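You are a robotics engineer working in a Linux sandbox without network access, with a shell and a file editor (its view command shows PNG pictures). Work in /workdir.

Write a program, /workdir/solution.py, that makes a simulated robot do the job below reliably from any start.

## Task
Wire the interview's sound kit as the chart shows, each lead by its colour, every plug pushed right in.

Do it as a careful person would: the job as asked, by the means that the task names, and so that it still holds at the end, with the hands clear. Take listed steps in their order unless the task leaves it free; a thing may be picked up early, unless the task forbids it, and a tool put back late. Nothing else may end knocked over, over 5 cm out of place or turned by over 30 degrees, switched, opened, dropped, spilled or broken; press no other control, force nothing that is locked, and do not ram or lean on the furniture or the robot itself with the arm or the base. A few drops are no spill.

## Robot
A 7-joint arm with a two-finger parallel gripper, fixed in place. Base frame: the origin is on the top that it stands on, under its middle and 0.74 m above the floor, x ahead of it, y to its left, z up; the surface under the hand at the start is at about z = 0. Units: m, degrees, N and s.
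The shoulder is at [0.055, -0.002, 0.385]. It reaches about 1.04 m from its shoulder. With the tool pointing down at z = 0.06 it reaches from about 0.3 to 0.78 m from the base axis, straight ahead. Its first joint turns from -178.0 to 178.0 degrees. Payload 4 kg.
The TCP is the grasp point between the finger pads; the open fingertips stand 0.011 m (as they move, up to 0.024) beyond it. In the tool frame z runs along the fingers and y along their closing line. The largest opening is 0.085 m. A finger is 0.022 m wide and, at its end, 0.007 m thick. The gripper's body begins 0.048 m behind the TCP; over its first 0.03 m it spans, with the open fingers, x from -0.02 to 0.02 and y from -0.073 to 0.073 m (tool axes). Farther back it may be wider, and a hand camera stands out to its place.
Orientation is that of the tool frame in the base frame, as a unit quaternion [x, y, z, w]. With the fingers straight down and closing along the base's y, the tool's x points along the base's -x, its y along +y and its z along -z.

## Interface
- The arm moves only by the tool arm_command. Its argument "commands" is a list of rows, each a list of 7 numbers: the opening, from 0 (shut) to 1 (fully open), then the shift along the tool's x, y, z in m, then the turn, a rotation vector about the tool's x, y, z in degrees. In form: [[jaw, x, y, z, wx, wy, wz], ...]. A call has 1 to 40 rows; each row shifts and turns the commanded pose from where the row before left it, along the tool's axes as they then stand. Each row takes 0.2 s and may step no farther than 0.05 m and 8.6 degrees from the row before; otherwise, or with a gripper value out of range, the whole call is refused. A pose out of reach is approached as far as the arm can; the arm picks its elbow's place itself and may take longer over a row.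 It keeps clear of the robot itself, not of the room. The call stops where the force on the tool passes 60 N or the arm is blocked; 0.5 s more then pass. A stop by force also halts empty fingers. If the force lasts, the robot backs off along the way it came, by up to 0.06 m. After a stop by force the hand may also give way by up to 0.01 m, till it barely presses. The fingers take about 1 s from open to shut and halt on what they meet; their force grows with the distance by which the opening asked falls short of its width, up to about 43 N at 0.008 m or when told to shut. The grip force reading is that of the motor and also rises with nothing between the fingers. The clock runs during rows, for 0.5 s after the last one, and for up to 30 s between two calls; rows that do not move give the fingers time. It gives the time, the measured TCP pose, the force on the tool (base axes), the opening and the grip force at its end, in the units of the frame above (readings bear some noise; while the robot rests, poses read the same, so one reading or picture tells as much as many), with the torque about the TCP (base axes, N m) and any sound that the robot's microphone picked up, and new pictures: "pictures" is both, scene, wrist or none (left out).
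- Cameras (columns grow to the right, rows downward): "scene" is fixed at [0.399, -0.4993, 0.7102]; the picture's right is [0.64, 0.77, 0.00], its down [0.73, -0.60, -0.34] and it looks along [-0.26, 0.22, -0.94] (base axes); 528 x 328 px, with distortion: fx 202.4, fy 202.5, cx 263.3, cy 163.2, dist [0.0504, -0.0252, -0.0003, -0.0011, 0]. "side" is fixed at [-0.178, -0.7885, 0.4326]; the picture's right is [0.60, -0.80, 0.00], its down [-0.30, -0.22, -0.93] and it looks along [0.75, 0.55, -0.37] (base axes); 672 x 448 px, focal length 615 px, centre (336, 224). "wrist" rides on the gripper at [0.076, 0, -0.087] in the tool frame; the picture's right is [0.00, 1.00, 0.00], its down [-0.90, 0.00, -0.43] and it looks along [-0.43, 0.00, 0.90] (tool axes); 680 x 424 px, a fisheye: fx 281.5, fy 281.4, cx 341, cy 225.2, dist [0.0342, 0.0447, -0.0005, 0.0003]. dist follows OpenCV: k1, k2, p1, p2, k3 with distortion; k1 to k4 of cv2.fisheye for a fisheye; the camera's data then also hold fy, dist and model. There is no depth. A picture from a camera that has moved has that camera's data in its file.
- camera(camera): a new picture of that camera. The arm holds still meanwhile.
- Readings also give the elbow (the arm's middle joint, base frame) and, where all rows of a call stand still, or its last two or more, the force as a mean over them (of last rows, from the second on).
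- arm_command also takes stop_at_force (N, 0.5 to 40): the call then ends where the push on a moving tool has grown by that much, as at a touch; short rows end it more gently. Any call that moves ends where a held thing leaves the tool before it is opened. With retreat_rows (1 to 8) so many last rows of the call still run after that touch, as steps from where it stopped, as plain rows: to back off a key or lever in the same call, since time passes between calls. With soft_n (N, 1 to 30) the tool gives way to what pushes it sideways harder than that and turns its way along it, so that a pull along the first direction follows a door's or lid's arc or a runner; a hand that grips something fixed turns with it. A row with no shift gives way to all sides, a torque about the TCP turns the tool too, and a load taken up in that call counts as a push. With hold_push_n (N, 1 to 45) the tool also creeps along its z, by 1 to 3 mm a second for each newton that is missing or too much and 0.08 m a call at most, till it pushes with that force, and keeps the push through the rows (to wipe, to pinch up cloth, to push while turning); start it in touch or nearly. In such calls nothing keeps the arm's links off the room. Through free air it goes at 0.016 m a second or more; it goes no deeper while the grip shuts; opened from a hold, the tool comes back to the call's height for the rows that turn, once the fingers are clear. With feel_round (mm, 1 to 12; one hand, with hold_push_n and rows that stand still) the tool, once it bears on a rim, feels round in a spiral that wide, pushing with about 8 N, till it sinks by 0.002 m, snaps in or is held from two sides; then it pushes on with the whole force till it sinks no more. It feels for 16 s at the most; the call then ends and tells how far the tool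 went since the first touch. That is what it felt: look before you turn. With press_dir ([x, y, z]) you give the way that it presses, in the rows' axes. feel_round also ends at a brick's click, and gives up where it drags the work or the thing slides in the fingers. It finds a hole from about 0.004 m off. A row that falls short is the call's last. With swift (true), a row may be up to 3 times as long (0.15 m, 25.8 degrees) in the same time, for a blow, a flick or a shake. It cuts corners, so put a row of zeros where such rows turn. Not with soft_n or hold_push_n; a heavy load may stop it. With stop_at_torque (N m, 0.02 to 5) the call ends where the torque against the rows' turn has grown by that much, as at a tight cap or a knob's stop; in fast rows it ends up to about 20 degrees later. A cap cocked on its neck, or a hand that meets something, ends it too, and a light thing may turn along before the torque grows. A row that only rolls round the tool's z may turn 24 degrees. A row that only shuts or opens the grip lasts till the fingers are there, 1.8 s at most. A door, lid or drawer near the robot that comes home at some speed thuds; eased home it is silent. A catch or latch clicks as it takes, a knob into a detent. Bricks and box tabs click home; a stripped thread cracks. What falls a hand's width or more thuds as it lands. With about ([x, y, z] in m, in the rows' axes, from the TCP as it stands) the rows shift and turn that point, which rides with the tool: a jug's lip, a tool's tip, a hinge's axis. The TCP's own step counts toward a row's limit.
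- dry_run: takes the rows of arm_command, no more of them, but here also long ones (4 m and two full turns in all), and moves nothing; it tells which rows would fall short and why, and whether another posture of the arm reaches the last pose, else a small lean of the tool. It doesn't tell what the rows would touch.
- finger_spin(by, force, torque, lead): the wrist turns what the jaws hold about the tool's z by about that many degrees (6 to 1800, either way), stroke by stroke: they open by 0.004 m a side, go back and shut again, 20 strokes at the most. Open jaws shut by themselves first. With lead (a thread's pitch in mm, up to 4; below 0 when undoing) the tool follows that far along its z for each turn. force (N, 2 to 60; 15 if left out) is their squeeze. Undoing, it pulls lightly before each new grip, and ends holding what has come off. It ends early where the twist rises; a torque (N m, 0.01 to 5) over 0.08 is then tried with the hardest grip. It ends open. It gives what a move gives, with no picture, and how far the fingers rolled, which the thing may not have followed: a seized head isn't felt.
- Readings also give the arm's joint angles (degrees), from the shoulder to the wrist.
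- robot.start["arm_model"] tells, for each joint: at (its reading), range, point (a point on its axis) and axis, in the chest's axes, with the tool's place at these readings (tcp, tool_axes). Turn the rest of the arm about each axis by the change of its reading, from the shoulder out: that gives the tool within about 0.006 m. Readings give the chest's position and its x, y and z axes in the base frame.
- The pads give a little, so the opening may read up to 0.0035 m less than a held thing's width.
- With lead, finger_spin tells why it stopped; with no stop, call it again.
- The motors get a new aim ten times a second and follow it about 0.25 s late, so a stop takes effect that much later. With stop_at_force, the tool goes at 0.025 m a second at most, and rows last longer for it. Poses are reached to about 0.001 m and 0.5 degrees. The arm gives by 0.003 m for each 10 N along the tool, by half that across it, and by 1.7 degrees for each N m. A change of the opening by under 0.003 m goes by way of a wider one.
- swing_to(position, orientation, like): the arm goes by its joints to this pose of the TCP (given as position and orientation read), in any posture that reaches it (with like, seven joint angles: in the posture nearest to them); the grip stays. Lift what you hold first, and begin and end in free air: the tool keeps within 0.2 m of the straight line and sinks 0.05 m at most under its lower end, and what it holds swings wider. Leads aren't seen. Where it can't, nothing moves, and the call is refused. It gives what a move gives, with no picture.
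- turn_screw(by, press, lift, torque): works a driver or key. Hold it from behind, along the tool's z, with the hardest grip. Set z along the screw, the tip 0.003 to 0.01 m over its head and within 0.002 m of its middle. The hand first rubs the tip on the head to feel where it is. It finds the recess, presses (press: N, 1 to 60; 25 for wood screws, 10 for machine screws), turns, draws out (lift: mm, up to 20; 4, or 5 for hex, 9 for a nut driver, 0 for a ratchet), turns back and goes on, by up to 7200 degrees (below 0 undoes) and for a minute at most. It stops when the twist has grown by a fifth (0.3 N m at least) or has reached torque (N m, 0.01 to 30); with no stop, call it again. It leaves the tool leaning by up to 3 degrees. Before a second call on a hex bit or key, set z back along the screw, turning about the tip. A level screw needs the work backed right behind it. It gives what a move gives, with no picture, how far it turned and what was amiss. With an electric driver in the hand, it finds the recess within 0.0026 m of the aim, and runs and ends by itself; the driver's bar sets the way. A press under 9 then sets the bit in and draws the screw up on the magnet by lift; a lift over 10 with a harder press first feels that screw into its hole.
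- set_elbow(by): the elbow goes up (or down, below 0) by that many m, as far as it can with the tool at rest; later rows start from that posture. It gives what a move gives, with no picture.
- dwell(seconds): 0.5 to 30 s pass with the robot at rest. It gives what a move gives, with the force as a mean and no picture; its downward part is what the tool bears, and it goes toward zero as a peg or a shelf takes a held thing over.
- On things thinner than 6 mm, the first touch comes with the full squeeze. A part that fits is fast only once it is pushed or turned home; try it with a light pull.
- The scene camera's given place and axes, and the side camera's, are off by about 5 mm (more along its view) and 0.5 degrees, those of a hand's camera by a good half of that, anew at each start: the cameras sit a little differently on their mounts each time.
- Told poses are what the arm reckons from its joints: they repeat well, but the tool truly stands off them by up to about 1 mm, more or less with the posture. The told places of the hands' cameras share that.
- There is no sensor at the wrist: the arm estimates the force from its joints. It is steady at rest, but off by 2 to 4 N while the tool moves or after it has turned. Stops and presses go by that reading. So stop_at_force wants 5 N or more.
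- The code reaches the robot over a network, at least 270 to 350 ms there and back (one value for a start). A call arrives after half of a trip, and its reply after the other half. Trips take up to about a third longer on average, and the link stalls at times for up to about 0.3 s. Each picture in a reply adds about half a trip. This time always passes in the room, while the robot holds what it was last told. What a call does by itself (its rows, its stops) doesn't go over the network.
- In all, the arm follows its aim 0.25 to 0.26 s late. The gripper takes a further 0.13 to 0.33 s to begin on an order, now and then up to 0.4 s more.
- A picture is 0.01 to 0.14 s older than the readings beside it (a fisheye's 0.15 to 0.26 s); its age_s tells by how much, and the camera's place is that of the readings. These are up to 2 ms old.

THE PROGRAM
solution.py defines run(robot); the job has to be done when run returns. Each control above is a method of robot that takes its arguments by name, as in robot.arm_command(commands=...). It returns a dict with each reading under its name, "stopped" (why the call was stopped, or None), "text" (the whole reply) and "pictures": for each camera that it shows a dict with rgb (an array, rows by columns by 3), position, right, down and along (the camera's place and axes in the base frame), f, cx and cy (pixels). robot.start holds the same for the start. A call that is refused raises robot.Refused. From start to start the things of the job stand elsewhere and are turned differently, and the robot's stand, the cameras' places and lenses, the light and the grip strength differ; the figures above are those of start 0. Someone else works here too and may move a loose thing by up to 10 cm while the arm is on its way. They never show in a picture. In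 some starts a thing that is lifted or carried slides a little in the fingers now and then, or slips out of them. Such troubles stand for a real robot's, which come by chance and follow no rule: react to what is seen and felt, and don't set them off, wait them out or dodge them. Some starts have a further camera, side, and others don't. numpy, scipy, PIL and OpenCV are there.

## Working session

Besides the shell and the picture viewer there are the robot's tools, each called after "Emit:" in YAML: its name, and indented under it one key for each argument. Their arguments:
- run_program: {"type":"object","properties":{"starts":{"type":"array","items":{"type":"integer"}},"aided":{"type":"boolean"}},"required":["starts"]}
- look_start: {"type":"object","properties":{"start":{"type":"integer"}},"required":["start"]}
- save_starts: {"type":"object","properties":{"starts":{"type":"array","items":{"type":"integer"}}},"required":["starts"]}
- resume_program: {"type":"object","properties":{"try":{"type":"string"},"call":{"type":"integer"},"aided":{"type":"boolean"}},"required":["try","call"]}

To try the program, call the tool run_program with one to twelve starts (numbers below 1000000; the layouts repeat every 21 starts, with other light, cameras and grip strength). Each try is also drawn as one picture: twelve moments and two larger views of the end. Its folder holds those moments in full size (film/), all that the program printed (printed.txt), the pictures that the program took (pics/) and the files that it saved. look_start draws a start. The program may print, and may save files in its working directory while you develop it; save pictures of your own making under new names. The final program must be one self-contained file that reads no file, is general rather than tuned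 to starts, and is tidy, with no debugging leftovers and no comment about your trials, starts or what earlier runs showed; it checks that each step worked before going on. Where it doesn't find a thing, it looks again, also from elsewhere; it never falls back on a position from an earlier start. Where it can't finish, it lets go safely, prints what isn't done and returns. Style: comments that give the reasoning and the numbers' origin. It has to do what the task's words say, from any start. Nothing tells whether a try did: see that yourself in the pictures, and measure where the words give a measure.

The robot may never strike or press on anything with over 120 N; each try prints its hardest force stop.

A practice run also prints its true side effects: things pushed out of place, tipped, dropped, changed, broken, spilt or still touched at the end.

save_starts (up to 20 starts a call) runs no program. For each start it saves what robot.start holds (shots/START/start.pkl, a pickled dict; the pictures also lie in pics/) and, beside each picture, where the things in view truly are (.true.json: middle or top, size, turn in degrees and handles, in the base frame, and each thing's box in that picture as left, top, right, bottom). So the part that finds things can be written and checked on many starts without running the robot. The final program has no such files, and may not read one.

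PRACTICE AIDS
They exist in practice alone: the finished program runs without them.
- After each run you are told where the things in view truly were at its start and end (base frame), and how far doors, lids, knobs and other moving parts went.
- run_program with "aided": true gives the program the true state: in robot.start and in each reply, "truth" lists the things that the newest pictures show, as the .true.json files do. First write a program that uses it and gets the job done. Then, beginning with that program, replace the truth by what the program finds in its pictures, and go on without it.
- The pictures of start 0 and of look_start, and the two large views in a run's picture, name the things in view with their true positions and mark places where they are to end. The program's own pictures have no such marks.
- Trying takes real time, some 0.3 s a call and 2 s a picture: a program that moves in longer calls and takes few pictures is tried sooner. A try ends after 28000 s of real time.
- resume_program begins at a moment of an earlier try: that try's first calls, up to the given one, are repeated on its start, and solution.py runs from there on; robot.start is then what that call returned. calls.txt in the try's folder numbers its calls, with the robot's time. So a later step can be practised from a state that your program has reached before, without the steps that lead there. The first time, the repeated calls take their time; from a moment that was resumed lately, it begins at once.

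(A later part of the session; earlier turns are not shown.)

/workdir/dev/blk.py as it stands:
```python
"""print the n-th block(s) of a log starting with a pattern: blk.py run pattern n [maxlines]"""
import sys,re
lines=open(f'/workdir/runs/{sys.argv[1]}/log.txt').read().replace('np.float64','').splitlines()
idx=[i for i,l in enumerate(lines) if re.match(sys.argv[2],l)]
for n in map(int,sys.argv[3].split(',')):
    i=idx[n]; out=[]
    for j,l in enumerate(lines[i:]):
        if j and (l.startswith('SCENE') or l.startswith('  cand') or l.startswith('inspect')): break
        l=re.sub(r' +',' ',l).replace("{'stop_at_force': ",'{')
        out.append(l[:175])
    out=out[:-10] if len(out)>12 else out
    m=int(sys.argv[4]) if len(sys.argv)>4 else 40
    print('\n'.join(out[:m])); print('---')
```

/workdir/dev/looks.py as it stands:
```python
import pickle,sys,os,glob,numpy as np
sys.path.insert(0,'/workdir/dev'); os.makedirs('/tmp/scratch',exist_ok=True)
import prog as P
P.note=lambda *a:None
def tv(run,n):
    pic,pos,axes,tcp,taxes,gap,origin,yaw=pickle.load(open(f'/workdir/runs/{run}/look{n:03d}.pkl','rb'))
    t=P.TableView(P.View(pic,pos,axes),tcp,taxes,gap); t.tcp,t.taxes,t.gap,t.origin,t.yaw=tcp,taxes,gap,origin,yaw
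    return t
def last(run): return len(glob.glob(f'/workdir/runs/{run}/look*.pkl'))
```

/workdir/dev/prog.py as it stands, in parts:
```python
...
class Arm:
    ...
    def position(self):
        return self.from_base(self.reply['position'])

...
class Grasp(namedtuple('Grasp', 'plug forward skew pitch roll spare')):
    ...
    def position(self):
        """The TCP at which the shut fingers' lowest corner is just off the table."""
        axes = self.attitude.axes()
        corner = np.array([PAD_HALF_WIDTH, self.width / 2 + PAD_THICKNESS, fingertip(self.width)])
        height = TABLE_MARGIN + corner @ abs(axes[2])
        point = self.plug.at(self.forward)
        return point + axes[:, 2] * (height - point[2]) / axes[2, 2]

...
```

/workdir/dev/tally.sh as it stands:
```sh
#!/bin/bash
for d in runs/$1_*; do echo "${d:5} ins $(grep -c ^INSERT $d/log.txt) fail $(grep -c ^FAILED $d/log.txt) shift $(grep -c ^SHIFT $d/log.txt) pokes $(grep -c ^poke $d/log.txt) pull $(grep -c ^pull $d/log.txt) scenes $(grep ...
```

Emit:
run_program:
  starts: [1008,1009,1010,1011,1012,1013,1014,1015,1016,1017,1018,1019]

```text
start 1008: the program ran to its end; ended at 788 s after 348 calls; force stops 0; side effects: none; picture: runs/015_start1008/film.png
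truly, at the start (base frame, m): red lead middle [0.236, -0.363, 0.003]; red plug middle [0.226, -0.244, 0.007], turned -10.0 degrees; red plug middle [0.285, -0.254, 0.007], turned -10.0 degrees; yellow lead middle [0.357, -0.326, 0.003]; yellow plug middle [0.364, -0.206, 0.007], turned -18.0 degrees; yellow plug middle [0.421, -0.225, 0.007], turned -18.0 degrees; black lead middle [0.54, -0.308, 0.002]; black plug middle [0.493, -0.208, 0.006], turned 9.0 degrees; black plug middle [0.553, -0.198, 0.006], turned 9.0 degrees; blue lead middle [0.644, -0.4, 0.002]; blue plug middle [0.6, -0.297, 0.006], turned 7.0 degrees; blue plug middle [0.66, -0.29, 0.006], turned 7.0 degrees; green lead middle [0.894, -0.302, 0.002]; green plug middle [0.818, -0.22, 0.006], turned 27.0 degrees; green plug middle [0.871, -0.192, 0.006], turned 27.0 degrees
truly, at the end (base frame, m): red lead middle [0.268, -0.255, 0.019]; red plug middle [0.175, -0.15, 0.038], turned 0.0 degrees; red plug middle [0.363, -0.15, 0.038], turned 0.0 degrees; yellow lead middle [0.344, -0.261, 0.019]; yellow plug middle [0.275, -0.15, 0.038], turned 0.0 degrees; yellow plug middle [0.411, -0.15, 0.038], turned 0.0 degrees; black lead middle [0.525, -0.261, 0.02]; black plug middle [0.459, -0.16, 0.038], turned 0.0 degrees; black plug middle [0.595, -0.16, 0.039], turned -1.0 degrees; blue lead middle [0.596, -0.257, 0.022]; blue plug middle [0.507, -0.158, 0.038], turned 0.0 degrees; blue plug middle [0.684, -0.158, 0.038], turned 0.0 degrees; green lead middle [0.786, -0.263, 0.021]; green plug middle [0.736, -0.158, 0.038], turned 0.0 degrees; green plug middle [0.835, -0.158, 0.038], turned 0.0 degrees; wiring chart middle [0.456, 0.119, 0.133], turned -2.0 degrees
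All ten plugs are home.

start 1009: the program ran to its end; ended at 659 s after 293 calls; force stops 0; side effects: none; picture: runs/015_start1009/film.png
truly, at the start (base frame, m): red lead middle [0.382, -0.156, 0.003]; red plug middle [0.29, -0.078, 0.007], turned 35.0 degrees; red plug middle [0.339, -0.044, 0.007], turned 35.0 degrees; yellow lead middle [0.453, 0.007, 0.003]; yellow plug middle [0.355, 0.076, 0.007], turned 40.0 degrees; yellow plug middle [0.401, 0.115, 0.007], turned 40.0 degrees; black lead middle [0.587, 0.091, 0.002]; black plug middle [0.486, 0.136, 0.006], turned 50.0 degrees; black plug middle [0.525, 0.182, 0.006], turned 50.0 degrees; blue lead middle [0.707, 0.117, 0.002]; blue plug middle [0.638, 0.206, 0.006], turned 22.0 degrees; blue plug middle [0.694, 0.228, 0.006], turned 22.0 degrees; green lead middle [0.79, 0.353, 0.002]; green plug middle [0.702, 0.424, 0.006], turned 35.0 degrees; green plug middle [0.751, 0.459, 0.006], turned 35.0 degrees
truly, at the end (base frame, m): red lead middle [0.371, 0.009, 0.022]; red plug middle [0.23, 0.018, 0.038], turned 45.0 degrees; red plug middle [0.363, 0.151, 0.038], turned 45.0 degrees; yellow lead middle [0.427, 0.058, 0.019]; yellow plug middle [0.301, 0.088, 0.038], turned 45.0 degrees; yellow plug middle [0.397, 0.185, 0.038], turned 45.0 degrees; black lead middle [0.552, 0.182, 0.021]; black plug middle [0.438, 0.211, 0.038], turned 45.0 degrees; black plug middle [0.534, 0.306, 0.038], turned 41.0 degrees; blue lead middle [0.603, 0.24, 0.02]; blue plug middle [0.47, 0.247, 0.038], turned 45.0 degrees; blue plug middle [0.595, 0.372, 0.038], turned 45.0 degrees; green lead middle [0.742, 0.369, 0.02]; green plug middle [0.632, 0.409, 0.038], turned 45.0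 degrees; green plug middle [0.702, 0.479, 0.038], turned 45.0 degrees; wiring chart middle [0.268, 0.43, 0.133], turned 43.0 degrees
All ten plugs are home.

start 1010: the program ran to its end; ended at 605 s after 276 calls; force stops 0; side effects: none; picture: runs/015_start1010/film.png
truly, at the start (base frame, m): red lead middle [0.373, -0.112, 0.003]; red plug middle [0.261, -0.069, 0.007], turned 54.0 degrees; red plug middle [0.295, -0.02, 0.007], turned 54.0 degrees; yellow lead middle [0.433, -0.035, 0.003]; yellow plug middle [0.335, 0.034, 0.007], turned 40.0 degrees; yellow plug middle [0.381, 0.073, 0.007], turned 40.0 degrees; black lead middle [0.601, 0.139, 0.002]; black plug middle [0.514, 0.207, 0.006], turned 36.0 degrees; black plug middle [0.562, 0.242, 0.006], turned 36.0 degrees; blue lead middle [0.684, 0.232, 0.002]; blue plug middle [0.614, 0.32, 0.006], turned 23.0 degrees; blue plug middle [0.669, 0.343, 0.006], turned 23.0 degrees; green lead middle [0.806, 0.386, 0.002]; green plug middle [0.695, 0.396, 0.006], turned 69.0 degrees; green plug middle [0.716, 0.453, 0.006], turned 69.0 degrees
truly, at the end (base frame, m): red lead middle [0.372, 0.01, 0.022]; red plug middle [0.23, 0.018, 0.038], turned 45.0 degrees; red plug middle [0.363, 0.15, 0.038], turned 45.0 degrees; yellow lead middle [0.427, 0.057, 0.019]; yellow plug middle [0.301, 0.088, 0.038], turned 45.0 degrees; yellow plug middle [0.397, 0.185, 0.038], turned 45.0 degrees; black lead middle [0.557, 0.188, 0.02]; black plug middle [0.438, 0.211, 0.038], turned 45.0 degrees; black plug middle [0.534, 0.307, 0.038], turned 44.0 degrees; blue lead middle [0.602, 0.238, 0.022]; blue plug middle [0.47, 0.247, 0.038], turned 45.0 degrees; blue plug middle [0.595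, 0.372, 0.038], turned 44.0 degrees; green lead middle [0.742, 0.369, 0.02]; green plug middle [0.632, 0.409, 0.038], turned 45.0 degrees; green plug middle [0.702, 0.479, 0.038], turned 45.0 degrees; wiring chart middle [0.263, 0.436, 0.133], turned 44.0 degrees
All ten plugs are home.

start 1011: the program ran to its end; ended at 782 s after 348 calls; force stops 0; side effects: none; picture: runs/015_start1011/film.png
truly, at the start (base frame, m): red lead middle [0.315, -0.43, 0.003]; red plug middle [0.287, -0.313, 0.007], turned 0.0 degrees; red plug middle [0.352, -0.315, 0.007], turned -4.0 degrees; yellow lead middle [0.284, -0.319, 0.003]; yellow plug middle [0.277, -0.199, 0.007], turned -8.0 degrees; yellow plug middle [0.335, -0.21, 0.007], turned -10.0 degrees; black lead middle [0.4, -0.329, 0.002]; black plug middle [0.402, -0.217, 0.006], turned -19.0 degrees; black plug middle [0.459, -0.237, 0.006], turned -19.0 degrees; blue lead middle [0.648, -0.319, 0.002]; blue plug middle [0.644, -0.207, 0.006], turned -14.0 degrees; blue plug middle [0.702, -0.221, 0.006], turned -14.0 degrees; green lead middle [0.776, -0.399, 0.002]; green plug middle [0.752, -0.289, 0.006], turned -3.0 degrees; green plug middle [0.812, -0.292, 0.006], turned -3.0 degrees; wiring chart middle [0.395, 0.113, 0.133], turned -2.0 degrees
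truly, at the end (base frame, m): red lead middle [0.268, -0.256, 0.022]; red plug middle [0.175, -0.15, 0.038], turned 0.0 degrees; red plug middle [0.363, -0.15, 0.038], turned 0.0 degrees; yellow lead middle [0.342, -0.261, 0.019]; yellow plug middle [0.275, -0.15, 0.038], turned 0.0 degrees; yellow plug middle [0.411, -0.15, 0.038], turned 0.0 degrees; black lead middle [0.529, -0.261, 0.02]; black plug middle [0.459, -0.16, 0.038], turned 0.0 degrees; black plug middle [0.595, -0.16, 0.038], turned 0.0 degrees; blue lead middle [0.595, -0.256, 0.02]; blue plug middle [0.507, -0.158, 0.038], turned 0.0 degrees; blue plug middle [0.684, -0.158, 0.038], turned 0.0 degrees; green lead middle [0.785, -0.264, 0.02]; green plug middle [0.736, -0.158, 0.038], turned 0.0 degrees; green plug middle [0.835, -0.158, 0.038], turned 0.0 degrees; wiring chart middle [0.395, 0.113, 0.133], turned -2.0 degrees
All ten plugs are home.

start 1012: the program ran to its end; ended at 700 s after 311 calls; force stops 0; side effects: none; picture: runs/015_start1012/film.png
truly, at the start (base frame, m): red lead middle [0.407, -0.12, 0.003]; red plug middle [0.288, -0.103, 0.007], turned 67.0 degrees; red plug middle [0.311, -0.048, 0.007], turned 67.0 degrees; yellow lead middle [0.536, -0.009, 0.003]; yellow plug middle [0.438, 0.061, 0.007], turned 40.0 degrees; yellow plug middle [0.484, 0.1, 0.007], turned 40.0 degrees; black lead middle [0.668, 0.161, 0.002]; black plug middle [0.558, 0.155, 0.006], turned 75.0 degrees; black plug middle [0.572, 0.214, 0.006], turned 77.0 degrees; blue lead middle [0.72, 0.139, 0.004]; blue plug middle [0.662, 0.236, 0.007], turned 20.0 degrees; blue plug middle [0.719, 0.25, 0.006], turned 15.0 degrees; green lead middle [0.829, 0.31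, 0.002]; green plug middle [0.755, 0.394, 0.006], turned 26.0 degrees; green plug middle [0.809, 0.42, 0.006], turned 26.0 degrees
truly, at the end (base frame, m): red lead middle [0.407, -0.025, 0.021]; red plug middle [0.265, -0.018, 0.038], turned 45.0 degrees; red plug middle [0.398, 0.115, 0.038], turned 45.0 degrees; yellow lead middle [0.463, 0.023, 0.019]; yellow plug middle [0.336, 0.053, 0.038], turned 45.0 degrees; yellow plug middle [0.432, 0.149, 0.038], turned 45.0 degrees; black lead middle [0.592, 0.152, 0.019]; black plug middle [0.473, 0.176, 0.038], turned 45.0 degrees; black plug middle [0.569, 0.272, 0.038], turned 45.0 degrees; blue lead middle [0.639, 0.204, 0.022]; blue plug middle [0.506, 0.211, 0.038], turned 45.0 degrees; blue plug middle [0.631, 0.336, 0.038], turned 45.0 degrees; green lead middle [0.776, 0.333, 0.02]; green plug middle [0.667, 0.373, 0.038], turned 45.0 degrees; green plug middle [0.737, 0.443, 0.038], turned 44.0 degrees; wiring chart middle [0.315, 0.4, 0.133], turned 43.0 degrees
All ten plugs are home.

start 1013: the program ran to its end; ended at 688 s after 311 calls; force stops 0; side effects: none; picture: runs/015_start1013/film.png
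truly, at the start (base frame, m): red lead middle [0.475, -0.095, 0.003]; red plug middle [0.359, -0.065, 0.007], turned 61.0 degrees; red plug middle [0.388, -0.013, 0.007], turned 61.0 degrees; yellow lead middle [0.53, 0.014, 0.003]; yellow plug middle [0.43, 0.081, 0.007], turned 42.0 degrees; yellow plug middle [0.475, 0.121, 0.007], turned 42.0 degrees; black lead middle [0.653, 0.154, 0.002]; black plug middle [0.545, 0.175, 0.006], turned 63.0 degrees; black plug middle [0.572, 0.228, 0.006], turned 63.0 degrees; blue lead middle [0.74, 0.251, 0.006]; blue plug middle [0.629, 0.254, 0.006], turned 71.0 degrees; blue plug middle [0.648, 0.311, 0.006], turned 71.0 degrees; green lead middle [0.808, 0.187, 0.002]; green plug middle [0.741, 0.277, 0.006], turned 21.0 degrees; green plug middle [0.797, 0.298, 0.006], turned 21.0 degrees; wiring chart middle [0.248, 0.415, 0.133], turned 47.0 degrees
truly, at the end (base frame, m): red lead middle [0.369, 0.008, 0.019]; red plug middle [0.23, 0.018, 0.038], turned 45.0 degrees; red plug middle [0.363, 0.15, 0.038], turned 45.0 degrees; yellow lead middle [0.434, 0.062, 0.019]; yellow plug middle [0.301, 0.088, 0.038], turned 45.0 degrees; yellow plug middle [0.4, 0.181, 0.038], turned 45.0 degrees; black lead middle [0.556, 0.186, 0.02]; black plug middle [0.438, 0.211, 0.038], turned 45.0 degrees; black plug middle [0.534, 0.307, 0.038], turned 44.0 degrees; blue lead middle [0.605, 0.241, 0.024]; blue plug middle [0.47, 0.247, 0.038], turned 45.0 degrees; blue plug middle [0.595, 0.372, 0.038], turned 45.0 degrees; green lead middle [0.742, 0.369, 0.02]; green plug middle [0.632, 0.409, 0.038], turned 45.0 degrees; green plug middle [0.702, 0.479, 0.038], turned 45.0 degrees; wiring chart middle [0.248, 0.415,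 0.133], turned 47.0 degrees
All ten plugs are home.

start 1014: the program ran to its end; ended at 754 s after 328 calls; force stops 0; side effects: none; picture: runs/015_start1014/film.png
truly, at the start (base frame, m): red lead middle [0.393, -0.08, 0.003]; red plug middle [0.287, -0.023, 0.007], turned 47.0 degrees; red plug middle [0.328, 0.021, 0.007], turned 47.0 degrees; yellow lead middle [0.512, -0.006, 0.003]; yellow plug middle [0.406, 0.048, 0.007], turned 52.0 degrees; yellow plug middle [0.445, 0.092, 0.007], turned 44.0 degrees; black lead middle [0.607, 0.032, 0.002]; black plug middle [0.526, 0.093, 0.006], turned 34.0 degrees; black plug middle [0.568, 0.145, 0.006], turned 26.0 degrees; blue lead middle [0.753, 0.189, 0.002]; blue plug middle [0.647, 0.226, 0.006], turned 55.0 degrees; blue plug middle [0.682, 0.275, 0.006], turned 55.0 degrees; green lead middle [0.79, 0.33, 0.002]; green plug middle [0.678, 0.345, 0.006], turned 67.0 degrees; green plug middle [0.702, 0.4, 0.006], turned 67.0 degrees; wiring chart middle [0.275, 0.442, 0.133], turned 44.0 degrees
truly, at the end (base frame, m): red lead middle [0.37, 0.009, 0.019]; red plug middle [0.23, 0.018, 0.038], turned 45.0 degrees; red plug middle [0.363, 0.15, 0.038], turned 45.0 degrees; yellow lead middle [0.432, 0.07, 0.021]; yellow plug middle [0.301, 0.088, 0.038], turned 46.0 degrees; yellow plug middle [0.397, 0.184, 0.038], turned 45.0 degrees; black lead middle [0.556, 0.186, 0.02]; black plug middle [0.438, 0.211, 0.038], turned 45.0 degrees; black plug middle [0.534, 0.307, 0.039], turned 44.0 degrees; blue lead middle [0.608, 0.246, 0.022]; blue plug middle [0.471, 0.247, 0.038], turned 46.0 degrees; blue plug middle [0.595, 0.372, 0.038], turned 45.0 degrees; green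 lead middle [0.742, 0.369, 0.021]; green plug middle [0.632, 0.408, 0.038], turned 45.0 degrees; green plug middle [0.702, 0.479, 0.038], turned 45.0 degrees; wiring chart middle [0.275, 0.442, 0.133], turned 44.0 degrees
All ten plugs are home.

start 1015: the program ran to its end; ended at 729 s after 328 calls; force stops 0; side effects: none; picture: runs/015_start1015/film.png
truly, at the start (base frame, m): red lead middle [0.479, -0.19, 0.002]; red plug middle [0.404, -0.096, 0.007], turned 24.0 degrees; red plug middle [0.458, -0.072, 0.007], turned 24.0 degrees; yellow lead middle [0.507, -0.063, 0.003]; yellow plug middle [0.4, -0.004, 0.007], turned 43.0 degrees; yellow plug middle [0.444, 0.037, 0.007], turned 43.0 degrees; black lead middle [0.638, 0.105, 0.002]; black plug middle [0.529, 0.118, 0.006], turned 68.0 degrees; black plug middle [0.551, 0.173, 0.006], turned 68.0 degrees; blue lead middle [0.732, 0.2, 0.002]; blue plug middle [0.622, 0.223, 0.006], turned 63.0 degrees; blue plug middle [0.649, 0.276, 0.006], turned 63.0 degrees; green lead middle [0.793, 0.298, 0.002]; green plug middle [0.686, 0.33, 0.006], turned 58.0 degrees; green plug middle [0.718, 0.381, 0.006], turned 58.0 degrees
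truly, at the end (base frame, m): red lead middle [0.406, -0.027, 0.022]; red plug middle [0.265, -0.018, 0.038], turned 45.0 degrees; red plug middle [0.398, 0.115, 0.038], turned 45.0 degrees; yellow lead middle [0.466, 0.026, 0.018]; yellow plug middle [0.336, 0.053, 0.038], turned 45.0 degrees; yellow plug middle [0.432, 0.149, 0.038], turned 45.0 degrees; black lead middle [0.592, 0.151, 0.02]; black plug middle [0.473, 0.176, 0.038], turned 45.0 degrees; black plug middle [0.569, 0.272, 0.039], turned 44.0 degrees; blue lead middle [0.638, 0.204, 0.019]; blue plug middle [0.506, 0.211, 0.038], turned 45.0 degrees; blue plug middle [0.631, 0.337, 0.038], turned 45.0 degrees; green lead middle [0.777, 0.334, 0.02]; green plug middle [0.668, 0.373, 0.038], turned 45.0 degrees; green plug middle [0.738, 0.443, 0.038], turned 45.0 degrees; wiring chart middle [0.258, 0.351, 0.133], turned 45.0 degrees
All ten plugs are home.

start 1016: the program ran to its end; ended at 573 s after 258 calls; force stops 0; side effects: none; picture: runs/015_start1016/film.png
truly, at the start (base frame, m): red lead middle [0.431, -0.058, 0.004]; red plug middle [0.314, -0.047, 0.007], turned 73.0 degrees; red plug middle [0.322, -0.012, 0.007], turned 78.0 degrees; yellow lead middle [0.474, 0.006, 0.003]; yellow plug middle [0.387, 0.09, 0.007], turned 35.0 degrees; yellow plug middle [0.439, 0.121, 0.007], turned 31.0 degrees; black lead middle [0.624, 0.13, 0.002]; black plug middle [0.527, 0.182, 0.006], turned 46.0 degrees; black plug middle [0.568, 0.225, 0.006], turned 46.0 degrees; blue lead middle [0.663, 0.213, 0.002]; blue plug middle [0.583, 0.292, 0.006], turned 30.0 degrees; blue plug middle [0.635, 0.322, 0.006], turned 30.0 degrees; green lead middle [0.805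, 0.284, 0.002]; green plug middle [0.714, 0.351, 0.006], turned 38.0 degrees; green plug middle [0.762, 0.388, 0.006], turned 38.0 degrees
truly, at the end (base frame, m): red lead middle [0.371, 0.009, 0.021]; red plug middle [0.23, 0.018, 0.038], turned 45.0 degrees; red plug middle [0.363, 0.151, 0.038], turned 45.0 degrees; yellow lead middle [0.428, 0.059, 0.019]; yellow plug middle [0.301, 0.088, 0.038], turned 45.0 degrees; yellow plug middle [0.397, 0.185, 0.038], turned 45.0 degrees; black lead middle [0.555, 0.185, 0.017]; black plug middle [0.438, 0.211, 0.038], turned 45.0 degrees; black plug middle [0.534, 0.307, 0.037], turned 43.0 degrees; blue lead middle [0.603, 0.239, 0.021]; blue plug middle [0.47, 0.247, 0.038], turned 45.0 degrees; blue plug middle [0.595, 0.372, 0.038], turned 45.0 degrees; green lead middle [0.741, 0.368, 0.02]; green plug middle [0.632, 0.409, 0.038], turned 45.0 degrees; green plug middle [0.702, 0.479, 0.038], turned 45.0 degrees; wiring chart middle [0.262, 0.41, 0.133], turned 46.0 degrees
All ten plugs are home.

start 1017: the program ran to its end; ended at 613 s after 275 calls; force stops 0; side effects: none; picture: runs/015_start1017/film.png
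truly, at the start (base frame, m): red lead middle [0.504, -0.158, 0.004]; red plug middle [0.383, -0.153, 0.007], turned 75.0 degrees; red plug middle [0.4, -0.102, 0.007], turned 73.0 degrees; yellow lead middle [0.544, -0.113, 0.003]; yellow plug middle [0.441, -0.056, 0.007], turned 46.0 degrees; yellow plug middle [0.476, -0.014, 0.007], turned 48.0 degrees; black lead middle [0.651, 0.057, 0.004]; black plug middle [0.536, 0.06, 0.006], turned 74.0 degrees; black plug middle [0.566, 0.128, 0.007], turned 68.0 degrees; blue lead middle [0.655, 0.073, 0.005]; blue plug middle [0.602, 0.176, 0.006], turned 13.0 degrees; blue plug middle [0.669, 0.182, 0.006], turned 6.0 degrees; green lead middle [0.82, 0.231, 0.002]; green plug middle [0.711, 0.258, 0.006], turned 61.0 degrees; green plug middle [0.741, 0.311, 0.006], turned 61.0 degrees
truly, at the end (base frame, m): red lead middle [0.441, -0.061, 0.019]; red plug middle [0.3, -0.053, 0.038], turned 45.0 degrees; red plug middle [0.433, 0.08, 0.038], turned 45.0 degrees; yellow lead middle [0.497, -0.014, 0.02]; yellow plug middle [0.371, 0.018, 0.038], turned 45.0 degrees; yellow plug middle [0.467, 0.114, 0.038], turned 45.0 degrees; black lead middle [0.628, 0.117, 0.02]; black plug middle [0.509, 0.14, 0.038], turned 45.0 degrees; black plug middle [0.605, 0.237, 0.038], turned 45.0 degrees; blue lead middle [0.672, 0.168, 0.019]; blue plug middle [0.541, 0.176, 0.038], turned 45.0 degrees; blue plug middle [0.666, 0.301, 0.038], turned 45.0 degrees; green lead middle [0.813, 0.299, 0.022]; green plug middle [0.703, 0.338, 0.038], turned 45.0 degrees; green plug middle [0.773, 0.408, 0.038], turned 44.0 degrees; wiring chart middle [0.349, 0.367, 0.133], turned 47.0 degrees
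All ten plugs are home.

start 1018: the program ran to its end; ended at 747 s after 329 calls; force stops 0; side effects: none; picture: runs/015_start1018/film.png
truly, at the start (base frame, m): red lead middle [0.444, -0.071, 0.003]; red plug middle [0.321, -0.071, 0.007], turned 77.0 degrees; red plug middle [0.343, -0.014, 0.007], turned 76.0 degrees; yellow lead middle [0.549, -0.08, 0.004]; yellow plug middle [0.492, 0.026, 0.007], turned 18.0 degrees; yellow plug middle [0.55, 0.04, 0.007], turned 11.0 degrees; black lead middle [0.629, 0.118, 0.002]; black plug middle [0.541, 0.185, 0.006], turned 37.0 degrees; black plug middle [0.589, 0.221, 0.006], turned 37.0 degrees; blue lead middle [0.732, 0.1, 0.002]; blue plug middle [0.657, 0.184, 0.006], turned 26.0 degrees; blue plug middle [0.711, 0.21, 0.006], turned 26.0 degrees; green lead middle [0.908, 0.257, 0.002]; green plug middle [0.796, 0.269, 0.006], turned 68.0 degrees; green plug middle [0.819, 0.325, 0.006], turned 68.0 degrees
truly, at the end (base frame, m): red lead middle [0.405, -0.027, 0.022]; red plug middle [0.265, -0.018, 0.038], turned 45.0 degrees; red plug middle [0.398, 0.115, 0.038], turned 45.0 degrees; yellow lead middle [0.463, 0.023, 0.019]; yellow plug middle [0.336, 0.053, 0.038], turned 45.0 degrees; yellow plug middle [0.432, 0.149, 0.038], turned 45.0 degrees; black lead middle [0.551, 0.164, 0.077]; black plug middle [0.473, 0.176, 0.038], turned 45.0 degrees; black plug middle [0.569, 0.271, 0.039], turned 43.0 degrees; blue lead middle [0.638, 0.205, 0.019]; blue plug middle [0.506, 0.211, 0.038], turned 45.0 degrees; blue plug middle [0.631, 0.337, 0.038], turned 45.0 degrees; green lead middle [0.777, 0.334, 0.02]; green plug middle [0.667, 0.373, 0.038], turned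 45.0 degrees; green plug middle [0.738, 0.443, 0.038], turned 45.0 degrees; wiring chart middle [0.285, 0.372, 0.133], turned 46.0 degrees
All ten plugs are home.

start 1019: the program ran to its end; ended at 718 s after 312 calls; force stops 0; side effects: none; picture: runs/015_start1019/film.png
truly, at the start (base frame, m): red lead middle [0.43, -0.082, 0.003]; red plug middle [0.311, -0.068, 0.007], turned 68.0 degrees; red plug middle [0.333, -0.012, 0.007], turned 68.0 degrees; yellow lead middle [0.59, -0.053, 0.003]; yellow plug middle [0.487, 0.008, 0.007], turned 45.0 degrees; yellow plug middle [0.529, 0.05, 0.007], turned 45.0 degrees; black lead middle [0.552, 0.063, 0.002]; black plug middle [0.442, 0.098, 0.006], turned 34.0 degrees; black plug middle [0.492, 0.132, 0.006], turned 34.0 degrees; blue lead middle [0.753, 0.126, 0.002]; blue plug middle [0.678, 0.21, 0.006], turned 26.0 degrees; blue plug middle [0.732, 0.236, 0.006], turned 26.0 degrees; green lead middle [0.831, 0.36, 0.002]; green plug middle [0.719, 0.352, 0.006], turned 79.0 degrees; green plug middle [0.731, 0.411, 0.006], turned 79.0 degrees
truly, at the end (base frame, m): red lead middle [0.406, -0.027, 0.022]; red plug middle [0.265, -0.018, 0.038], turned 45.0 degrees; red plug middle [0.398, 0.115, 0.038], turned 45.0 degrees; yellow lead middle [0.463, 0.023, 0.019]; yellow plug middle [0.336, 0.053, 0.038], turned 45.0 degrees; yellow plug middle [0.432, 0.149, 0.038], turned 45.0 degrees; black lead middle [0.579, 0.172, 0.023]; black plug middle [0.569, 0.272, 0.038], turned 45.0 degrees; black plug middle [0.473, 0.176, 0.038], turned 45.0 degrees; blue lead middle [0.638, 0.204, 0.019]; blue plug middle [0.506, 0.211, 0.038], turned 45.0 degrees; blue plug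 middle [0.631, 0.336, 0.038], turned 45.0 degrees; green lead middle [0.777, 0.333, 0.021]; green plug middle [0.667, 0.373, 0.038], turned 45.0 degrees; green plug middle [0.737, 0.443, 0.038], turned 44.0 degrees; wiring chart middle [0.274, 0.364, 0.133], turned 46.0 degrees
All ten plugs are home.
```

```bash
cd /workdir; dev/tally.sh 015; grep -nE "^(inspect|pull)" runs/015_start1013/log.txt | sed 's/  */ /g' | cut -c1-100; python3 dev/blk.py 015_start1013 "INSERT MIXER MIC B" 0 30
```

```text
015_start1008 ins 10 fail 0 shift 5 pokes 10 pull 0 scenes 15 stops 7 short: 0.5 (10)
015_start1009 ins 10 fail 0 shift 2 pokes 10 pull 0 scenes 12 stops 7 short: 0.9 (10)
015_start1010 ins 10 fail 0 shift 1 pokes 10 pull 0 scenes 11 stops 7 short: 1.3 (10)
015_start1011 ins 10 fail 0 shift 5 pokes 10 pull 0 scenes 15 stops 5 short: 0.5 (10)
015_start1012 ins 10 fail 0 shift 3 pokes 10 pull 0 scenes 13 stops 5 short: 0.3 (10)
015_start1013 ins 10 fail 0 shift 2 pokes 10 pull 1 scenes 12 stops 7 short: 7.3 (20)
015_start1014 ins 10 fail 0 shift 4 pokes 10 pull 0 scenes 14 stops 8 short: 0.7 (10)
015_start1015 ins 10 fail 0 shift 4 pokes 10 pull 0 scenes 14 stops 7 short: 0.7 (10)
015_start1016 ins 10 fail 0 shift 0 pokes 10 pull 0 scenes 10 stops 7 short: 1.9 (10)
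015_start1017 ins 10 fail 0 shift 1 pokes 10 pull 0 scenes 11 stops 7 short: 0.7 (10)
015_start1018 ins 10 fail 0 shift 4 pokes 10 pull 0 scenes 14 stops 5 short: 0.5 (10)
015_start1019 ins 10 fail 0 shift 3 pokes 10 pull 0 scenes 13 stops 6 short: 0.9 (10)
428:inspect HOST OUT 0.0345 [-0.182 -0.0853 0. ] 1.7
429:inspect GUEST OUT 0.0319 [-0.2118 -0.2763 0. ] 1.7
430:inspect MIXER MIC A 0.0262 [0.2182 0.1278 0. ] 1.7
431:inspect MIXER MIC B 0.0161 [-0.0075 -0.4779 0. ] 2.3
438:pull [-0.5 29.1 0.4]
442:inspect MIXER POWER 0.0474 [0.0273 1.5789 0. ] 1.7
443:inspect MIXER OUT 0.0495 [-0.0837 0.6335 0. ] 1.9
444:inspect BATTERY POWER 0.0626 [0.5513 1.6743 0. ] 1.3
445:inspect RECORDER IN 0.0181 [0.5792 1.4767 0. ] 0.3
446:inspect RECORDER OUT 0.0749 [0.6468 3.9873 0. ] 0.3
447:inspect SPEAKER IN 0.08 [0.89 4.7689 0. ] 0.1
458:inspect HOST OUT 0.0389 [-0.4187 0.4124 0. ] 1.3
459:inspect GUEST OUT 0.0426 [-0.3945 -0.2815 0. ] 1.9
460:inspect MIXER MIC A 0.0311 [0.5365 0.1526 0. ] 1.9
461:inspect MIXER MIC B 0.0146 [ 0.2484 -5.5092 0. ] 7.3
462:inspect MIXER POWER 0.056 [0.1944 1.4814 0. ] 1.3
463:inspect MIXER OUT 0.0196 [0.118 0.6843 0. ] 1.5
464:inspect BATTERY POWER 0.047 [0.5856 1.6249 0. ] 1.3
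465:inspect RECORDER IN 0.0193 [0.4135 0.7712 0. ] 1.3
466:inspect RECORDER OUT 0.0765 [0.4791 3.8798 0. ] 1.1
467:inspect SPEAKER IN 0.0772 [0.8576 4.218 0. ] 1.1
INSERT MIXER MIC B [-0.0145 -0.1155 0.007 ] (-0.016, 0, 12, 0, 0.004)
 cmd 13 t 124.4 [ -15.7 -131.8 74.6] [-3.7 12.1 -0.2] [0.6, -0.1, 1.1] 0.0216 
 look 14
hover 0.0089 [0.0152 0.2651 0. ] 0.0264 [-0.2161 -0.8829 -0.6614]
 cmd 13 {12} t 128.5 [ -15.2 -120.2 26.2] [-3.7 12.1 -0.2] [0.3, 0.2, 0.3] 0.0216 
 cmd 2 t 130.2 [ -15.2 -120.3 26.4] [-3.7 12.1 -0.2] [0.4, 0.1, 0.3] 0.014 
grip 0.014 0.014 [-0.4009 0.0035 0.046 ]
 look 15
 cmd 26 {12} t 137.4 [-24.3 -58. 57.1] [-0.1 12. -0.1] [0.0, -0.5, -0.4] 0.014 
 look 16
 cmd 3 t 139.6 [-24.5 -55. 57.3] [-0.1 12. -0.1] [-0.7, -0.9, -0.1] 0.014 
 cmd 8 {24} t 142.1 [-24.2 -39.3 57.5] [-0. 11.8 -0.2] [2.2, -3.5, 0.7] 0.014 
poke [-0.2013 0. 0.1192] [-0.3 10.8 -0.1]
 cmd 17 {24} t 146.4 [-24.7 -15.4 57.6] [-0.5 10.1 0. ] [1.7, 0.3, -0.6] 0.014 stopped in row 17: the force on the tool changed by as much as was asked; the commanded po snap
push 24 [-0.3 34. -1.6] True 0
 cmd 2 t 147.6 [-24.7 -15.4 57.6] [-0.5 10.1 0. ] [1.6, 0.5, -0.5] 0.014 
 cmd 2 t 149.1 [-24.8 -15.4 57.5] [-0.5 10.1 0. ] [1.2, 0.2, -0.1] 0.0221 
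 cmd 7 t 151.4 [-25.2 -24.4 149.8] [-0.5 10.1 0. ] [0.6, -0.4, -1.3] 0.0221 
---
```

```bash
cd /workdir && sed -n 431,441p runs/015_start1013/log.txt | sed 's/  */ /g' | cut -c1-170; echo; python3 - <<'E'
import glob,re,numpy as np
# final inspection readings by socket over all good runs: collar measure and outline fit
C={};F={}
for d in sorted(glob.glob('/workdir/runs/009_*')+glob.glob('/workdir/runs/015_*')):
    row=[]
    for l in [l for l in open(d+'/log.txt') if l.startswith('inspect')][:10]:
        name=re.match(r'inspect ([A-Z ]+) ',l).group(1); v=[float(x) for x in re.findall(r'-?\d+\.?\d*',l[8+len(name):])]
        C.setdefault(name,[]).append(v[-1]); F.setdefault(name,[]).append(v[2]); row.append(v[-1])
    print(d[14:].ljust(14),np.round(row,1))
for k in C: print(k.ljust(14),'collar',np.round(np.percentile(C[k],[0,50,100]),1),'fit',np.round(np.percentile(F[k],[0,50,100]),1))
E
```

```text
inspect MIXER MIC B 0.0161 [-0.0075 -0.4779 0. ] 2.3
 cmd 17 t 660.2 [-23.8 -29.9 88. ] [ 0.2 11.8 0.1] [-1.4, -0.9, -1.0] 0.0216 
 cmd 7 {'stop_at_force': 12} t 662.5 [-24.2 -22.8 59.2] [ 0.2 11.8 0.1] [0.5, 0.5, 2.3] 0.0216 
 cmd 2 t 664.1 [-24.2 -23.1 59.4] [ 0.2 11.8 0.1] [0.4, 0.4, 3.4] 0.014 
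 cmd 11 {'stop_at_force': 24} t 667.2 [-25. -15.7 59.3] [-0.3 10.2 -0.2] [0.6, 0.6, 0.0] 0.014 stopped in row 11: the force on the tool changed by as much as was asked; t
push 24 [-0.7 34.5 -1.5] False 0
 cmd 8 t 669.6 [-24.5 -22.1 58.9] [ 0.2 12.9 0.2] [-6.0, 5.8, -2.7] 0.014 
pull [-0.5 29.1 0.4]
 cmd 2 t 670.9 [-24.5 -22. 59.2] [ 0.1 12.3 0. ] [-0.5, -1.2, -2.2] 0.014 
 cmd 2 t 672.5 [-24.5 -22. 59.1] [ 0.1 12.3 0. ] [0.0, -0.9, -3.5] 0.0216 
 cmd 7 t 674.8 [-24.7 -32.8 149.8] [-0. 12.2 0.1] [1.1, -1.7, -3.0] 0.0216 

009_start15    [ 0.7  1.1  0.5  0.1 -0.3 -0.1  0.3  1.1  0.7  0.7]
009_start17    [0.1 0.5 1.9 1.1 0.7 0.9 0.1 0.5 0.5 0.3]
009_start18    [ 0.1  0.3  0.1  0.3  0.5  0.3 -0.1 -0.3  0.1 -0.3]
009_start19    [-0.1  0.7  0.7  0.5  0.1  0.5  0.1  0.5  0.5  0.3]
009_start20    [0.3 0.5 0.1 0.9 0.5 0.5 0.5 0.1 0.1 0.1]
009_start21    [ 0.1  0.7  0.5  1.1  0.9  0.7 -0.1 -0.1 -0.3 -0.5]
009_start24    [0.1 0.5 0.3 0.3 0.3 0.9 0.3 0.3 0.7 0.3]
009_start28    [0.1 0.9 0.7 0.7 0.1 0.3 0.1 0.3 0.3 0.1]
009_start32    [-0.1  0.1  0.1  0.3  0.1  0.1 -0.1  0.1 -0.1 -0.3]
009_start35    [-0.3  0.3 -0.1  0.1  0.1  0.3  0.9  0.5  0.5  0.1]
009_start37    [ 0.1  0.5  0.5  0.5  0.3  0.1 -0.1  0.3 -0.1 -0.1]
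009_start51    [ 0.3  0.5  0.3  0.5  0.5  0.5 -0.3  0.1 -0.1  0.1]
015_start1008  [ 0.1  0.3  0.1  0.5  0.3  0.1 -0.3 -0.1 -0.3 -0.5]
015_start1009  [ 0.5  0.9  0.5  0.5  0.1 -0.1 -0.1  0.5 -0.1 -0.3]
015_start1010  [0.3 1.3 0.9 1.1 0.7 0.9 0.9 0.9 0.9 0.7]
015_start1011  [ 0.1  0.5  0.3  0.1 -0.1  0.1  0.1  0.1  0.5 -0.1]
015_start1012  [ 0.3 -0.1 -0.1  0.1 -0.1 -0.1  0.1  0.1 -0.3 -0.3]
015_start1013  [1.7 1.7 1.7 2.3 1.7 1.9 1.3 0.3 0.3 0.1]
015_start1014  [0.3 0.7 0.1 0.3 0.3 0.3 0.3 0.3 0.3 0.1]
015_start1015  [ 0.3  0.3  0.1  0.7  0.7  0.5 -0.1  0.1 -0.1 -0.1]
015_start1016  [ 0.9  0.9  0.7  0.7  0.3  0.3  1.9  0.1  0.1 -0.1]
015_start1017  [ 0.3  0.3  0.5  0.7  0.3  0.7 -0.1  0.1 -0.1 -0.1]
015_start1018  [ 0.5  0.1 -0.1  0.5  0.5  0.5  0.3  0.5  0.1  0.3]
015_start1019  [ 0.3  0.9  0.3  0.5  0.3  0.3 -0.3  0.7  0.9  0.7]
HOST OUT       collar [-0.3  0.3  1.7] fit [-0.1  1.5  2. ]
GUEST OUT      collar [-0.1  0.5  1.7] fit [-0.3  0.9  1.2]
MIXER MIC A    collar [-0.1  0.3  1.9] fit [-0.1  1.5  1.8]
MIXER MIC B    collar [0.1 0.5 2.3] fit [-0.5  0.7  1.2]
MIXER POWER    collar [-0.3  0.3  1.7] fit [1.6 2.5 4.5]
MIXER OUT      collar [-0.1  0.3  1.9] fit [0.6 1.7 2.4]
BATTERY POWER  collar [-0.3  0.1  1.9] fit [1.6 2.5 4.7]
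RECORDER IN    collar [-0.3  0.3  1.1] fit [1.4 1.8 2.6]
RECORDER OUT   collar [-0.3  0.1  0.9] fit [3.4 4.7 6.9]
SPEAKER IN     collar [-0.5  0.1  0.7] fit [3.7 5.1 8. ]
```

```bash
cd /workdir && python3 - <<'E'
import glob,re,numpy as np
H={'HOST OUT':30,'GUEST OUT':30,'MIXER MIC A':30,'MIXER MIC B':30,'MIXER POWER':10,'BATTERY POWER':10}
for d in sorted(glob.glob('/workdir/runs/009_*')+glob.glob('/workdir/runs/015_*')):
    row=[]
    L=open(d+'/log.txt').read().splitlines()
    for i,l in enumerate(L):
        if l.startswith('INSERT'): name=' '.join(l.split('[')[0].split()[1:])
        if l.startswith('push') and 'True' in l:
            v=[float(x) for x in re.findall(r'-?\d+\.\d*',l)]
            row.append(f"{v[1]-H.get(name,14):.1f}{'s' if 'stopped' in L[i-1] else ''}")
    print(d[23:].ljust(5),' '.join(row))
E
python3 dev/blk.py 015_start1009 "INSERT BATTERY" 0 30 | tail -9
cd dev; python3 - <<'E'
from looks import *
import cv2
ims=[]
for run in ('015_start1009','015_start1018'):
    n=last(run)
    ts=[tv(run,k) for k in range(n-4,n+1)]
    t=min(ts,key=lambda t:abs(t.view.position[0]-0.15))
    ims.append(t.view.rgb)
cv2.imwrite('/tmp/scratch/end.png',np.hstack(ims)[...,::-1])
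E
```

```text
15    0.1s -0.3s 1.4s -1.0 0.8s 1.2s -1.3 -0.6 -0.6s 1.9
17    5.0 4.8s 1.7s 0.8 0.2s 4.3 4.7s 1.3 -0.1s -1.0
18    -0.5s -0.3s -0.4 -0.5s 0.0s -0.3s 0.1 -0.2s -0.3 -0.7
19    0.1s -0.1s 4.4 0.4s -0.1 -0.7 -0.2s -0.8s -1.3 -0.3s
20    0.3s -0.1s -0.2 0.3s 0.7s 0.2s 0.4s -1.3s -0.4 -1.5
21    0.3s 0.8 0.5s -0.4s 4.1s -0.3s 1.7 2.6 -0.2 0.1
24    0.0 -0.1s 1.1s 0.8s -0.4 -0.7 2.5s 0.3s 0.1s 0.6
28    -0.3s 0.2 0.7s 0.6s 0.3s 0.8s -0.7s 0.4s 0.0 -0.2
32    0.3s -0.2 -0.7s 0.5s -0.4s -0.1s -0.3s 0.4s 0.0 -0.9
35    3.8s -0.2s 4.3s 4.0s -0.8s -0.9s -0.2s 1.0 4.2s -0.4s
37    1.7s 4.2 1.0s 0.6s 1.0s 6.9 -0.8 -0.4 4.1 0.3
51    0.9s 0.4s 0.8s 0.1s 1.0s -0.1 -0.2 3.7 4.2s 6.7
1008  0.6s 0.4 1.1s 1.5s 4.6 0.0s 0.7s 0.7s -0.8 -0.4
1009  0.4s -0.1s 1.1s -0.8s -0.2 -0.5s -0.4s 0.5 0.1s -0.9
1010  0.5s 0.0s -0.7s -1.4s -1.0s -0.1 0.4s 0.4s -1.3 -1.8
1011  3.6 0.3s 3.0s 1.1s 5.3 3.1 4.8 0.3s 0.4s 4.9
1012  -0.1 -0.2s -0.3s 4.6 -0.3s 0.4s -0.6s 5.1 0.1 -0.4
1013  4.9 4.0s 0.3s 4.6s 4.1 -0.5s 4.5s 4.6 6.3 3.6s
1014  0.2 -1.0s -0.4s -0.3s -0.4s 0.5s -0.9s -0.8s -1.1 -0.4s
1015  4.6 4.7 1.2s 5.0s 0.7s 3.5s 0.0s 0.4s 1.4 3.2
1016  -0.7 -0.8s -0.4s -0.4s -0.6s -0.9s -0.7s -0.7s -1.4 -0.4
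1017  -0.6s 0.8s 0.2s 1.3s 0.5s 0.0 2.4s -0.9s -0.2 0.4
1018  4.5s 4.4s 4.7s 4.4 4.1 5.0s 7.0 4.2s 4.7 6.2
1019  4.8s 2.6 4.6s 4.7 4.2 4.9s 1.7s 4.9s 4.6 4.1
 cmd 3 t 140.6 [160.4 -34.4 59.3] [ 0.1 12. -0.2] [1.2, -0.7, 0.0] 0.0116 
 cmd 8 {24} t 143.1 [160.5 -25. 60.1] [-0.4 11.4 0.2] [5.2, -6.1, 1.3] 0.0116 
poke [ 0.4134 0. -0.0293] [0.8 5. 1. ]
 cmd 14 {24} t 147.2 [160.3 -19.7 60.4] [-1. 10.1 0.4] [0.9, -1.8, -0.1] 0.0116 stopped in row 14: the force on the tool changed by as much as was asked; the commanded po snap
push 24 [0.9 9.9 0.6] True 0
 cmd 2 t 148.4 [160.3 -19.7 60.4] [-1. 10.1 0.4] [0.7, -1.2, 0.0] 0.0116 
 cmd 2 t 150.1 [160.3 -19.6 60.4] [-1. 10.1 0.4] [-0.2, -0.1, -0.3] 0.0195 
 cmd 7 t 152.3 [160.1 -28.8 150.8] [-1. 10.1 0.4] [-0.4, -0.3, -0.9] 0.0195 
---
```

View /tmp/scratch/end.png

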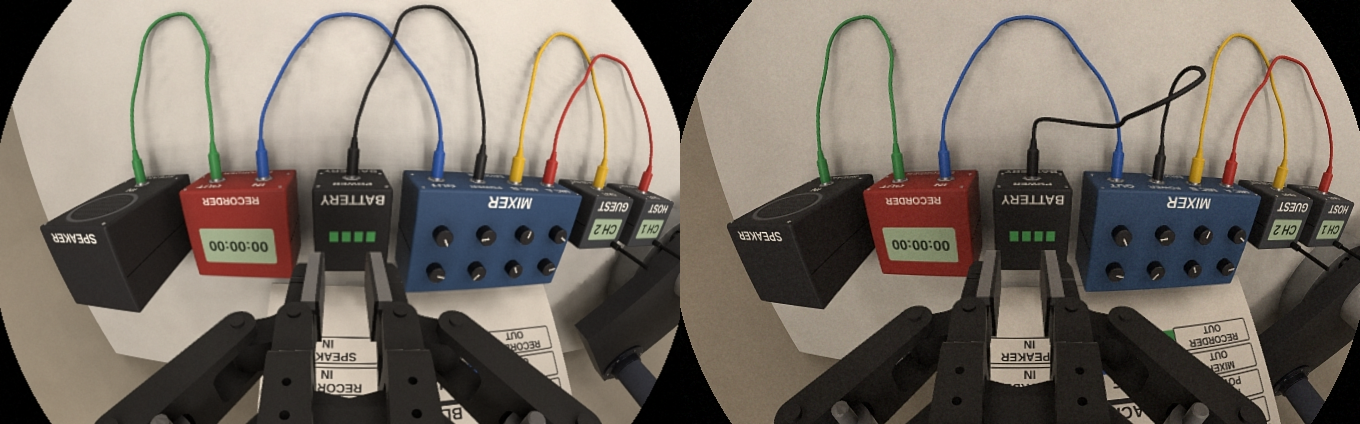

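```bash
cd /workdir && python3 - <<'E'
import glob,re,numpy as np
H={'HOST OUT':30,'GUEST OUT':30,'MIXER MIC A':30,'MIXER MIC B':30,'MIXER POWER':10,'BATTERY POWER':10}
for d in sorted(glob.glob('/workdir/runs/009_*')+glob.glob('/workdir/runs/015_*')):
    row=[]
    L=open(d+'/log.txt').read().splitlines()
    yaw=np.radians(float([l for l in L if l.startswith('KIT')][0].split(']')[1].split()[0]))
    for i,l in enumerate(L):
        if l.startswith('INSERT'): name=' '.join(l.split('[')[0].split()[1:])
        if l.startswith('push') and 'True' in l and 'stopped' not in L[i-1]:
            v=[float(x) for x in re.findall(r'-?\d+\.\d*',l)]
            f=[float(x) for x in re.search(r'\[(-?[\d.]+), (-?[\d.]+), (-?[\d.]+)\]',L[i-1]).groups()]
            row.append(f"{v[1]-H.get(name,14):.1f}/{f[0]*np.sin(yaw)-f[1]*np.cos(yaw):.0f}N")
    print(d[23:].ljust(5),' '.join(row))
E
grep -c . runs/015_start1018/calls.txt; head -c 600 runs/015_start1018/pics/$(ls runs/015_start1018/pics | grep json | sed -n 20p)
```

```text
15    -1.0/24N -1.3/25N -0.6/19N 1.9/23N
17    5.0/25N 0.8/23N 4.3/20N 1.3/23N -1.0/20N
18    -0.4/24N 0.1/23N -0.3/25N -0.7/22N
19    4.4/21N -0.1/23N -0.7/24N -1.3/22N
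20    -0.2/24N -0.4/24N -1.5/22N
21    0.8/22N 1.7/24N 2.6/29N -0.2/25N 0.1/20N
24    0.0/23N -0.4/23N -0.7/19N 0.6/24N
28    0.2/24N 0.0/24N -0.2/20N
32    -0.2/25N 0.0/24N -0.9/20N
35    1.0/19N
37    4.2/25N 6.9/25N -0.8/20N -0.4/25N 4.1/19N 0.3/22N
51    -0.1/21N -0.2/25N 3.7/20N 6.7/19N
1008  0.4/23N 4.6/25N -0.8/26N -0.4/21N
1009  -0.2/26N 0.5/24N -0.9/19N
1010  -0.1/25N -1.3/26N -1.8/18N
1011  3.6/21N 5.3/17N 3.1/18N 4.8/25N 4.9/22N
1012  -0.1/23N 4.6/24N 5.1/20N 0.1/24N -0.4/21N
1013  4.9/19N 4.1/25N 4.6/20N 6.3/17N
1014  0.2/25N -1.1/20N
1015  4.6/26N 4.7/21N 1.4/24N 3.2/16N
1016  -0.7/23N -1.4/24N -0.4/18N
1017  0.0/23N -0.2/24N 0.4/23N
1018  4.4/21N 4.1/21N 7.0/22N 4.7/21N 6.2/15N
1019  2.6/22N 4.7/22N 4.2/20N 4.6/19N 4.1/16N
329
{"position": [0.4995, -0.0405, 0.3057], "right": [-0.7066, -0.7077, 0.0004], "down": [-0.6378, 0.6371, 0.4327], "along": [-0.3064, 0.3055, -0.9016], "f": 281.5, "cx": 341.0, "cy": 225.2, "fy": 281.4, "dist": [0.0342, 0.0447, -0.0005, 0.0003], "model": "fisheye", "age_s": 0.224}
```

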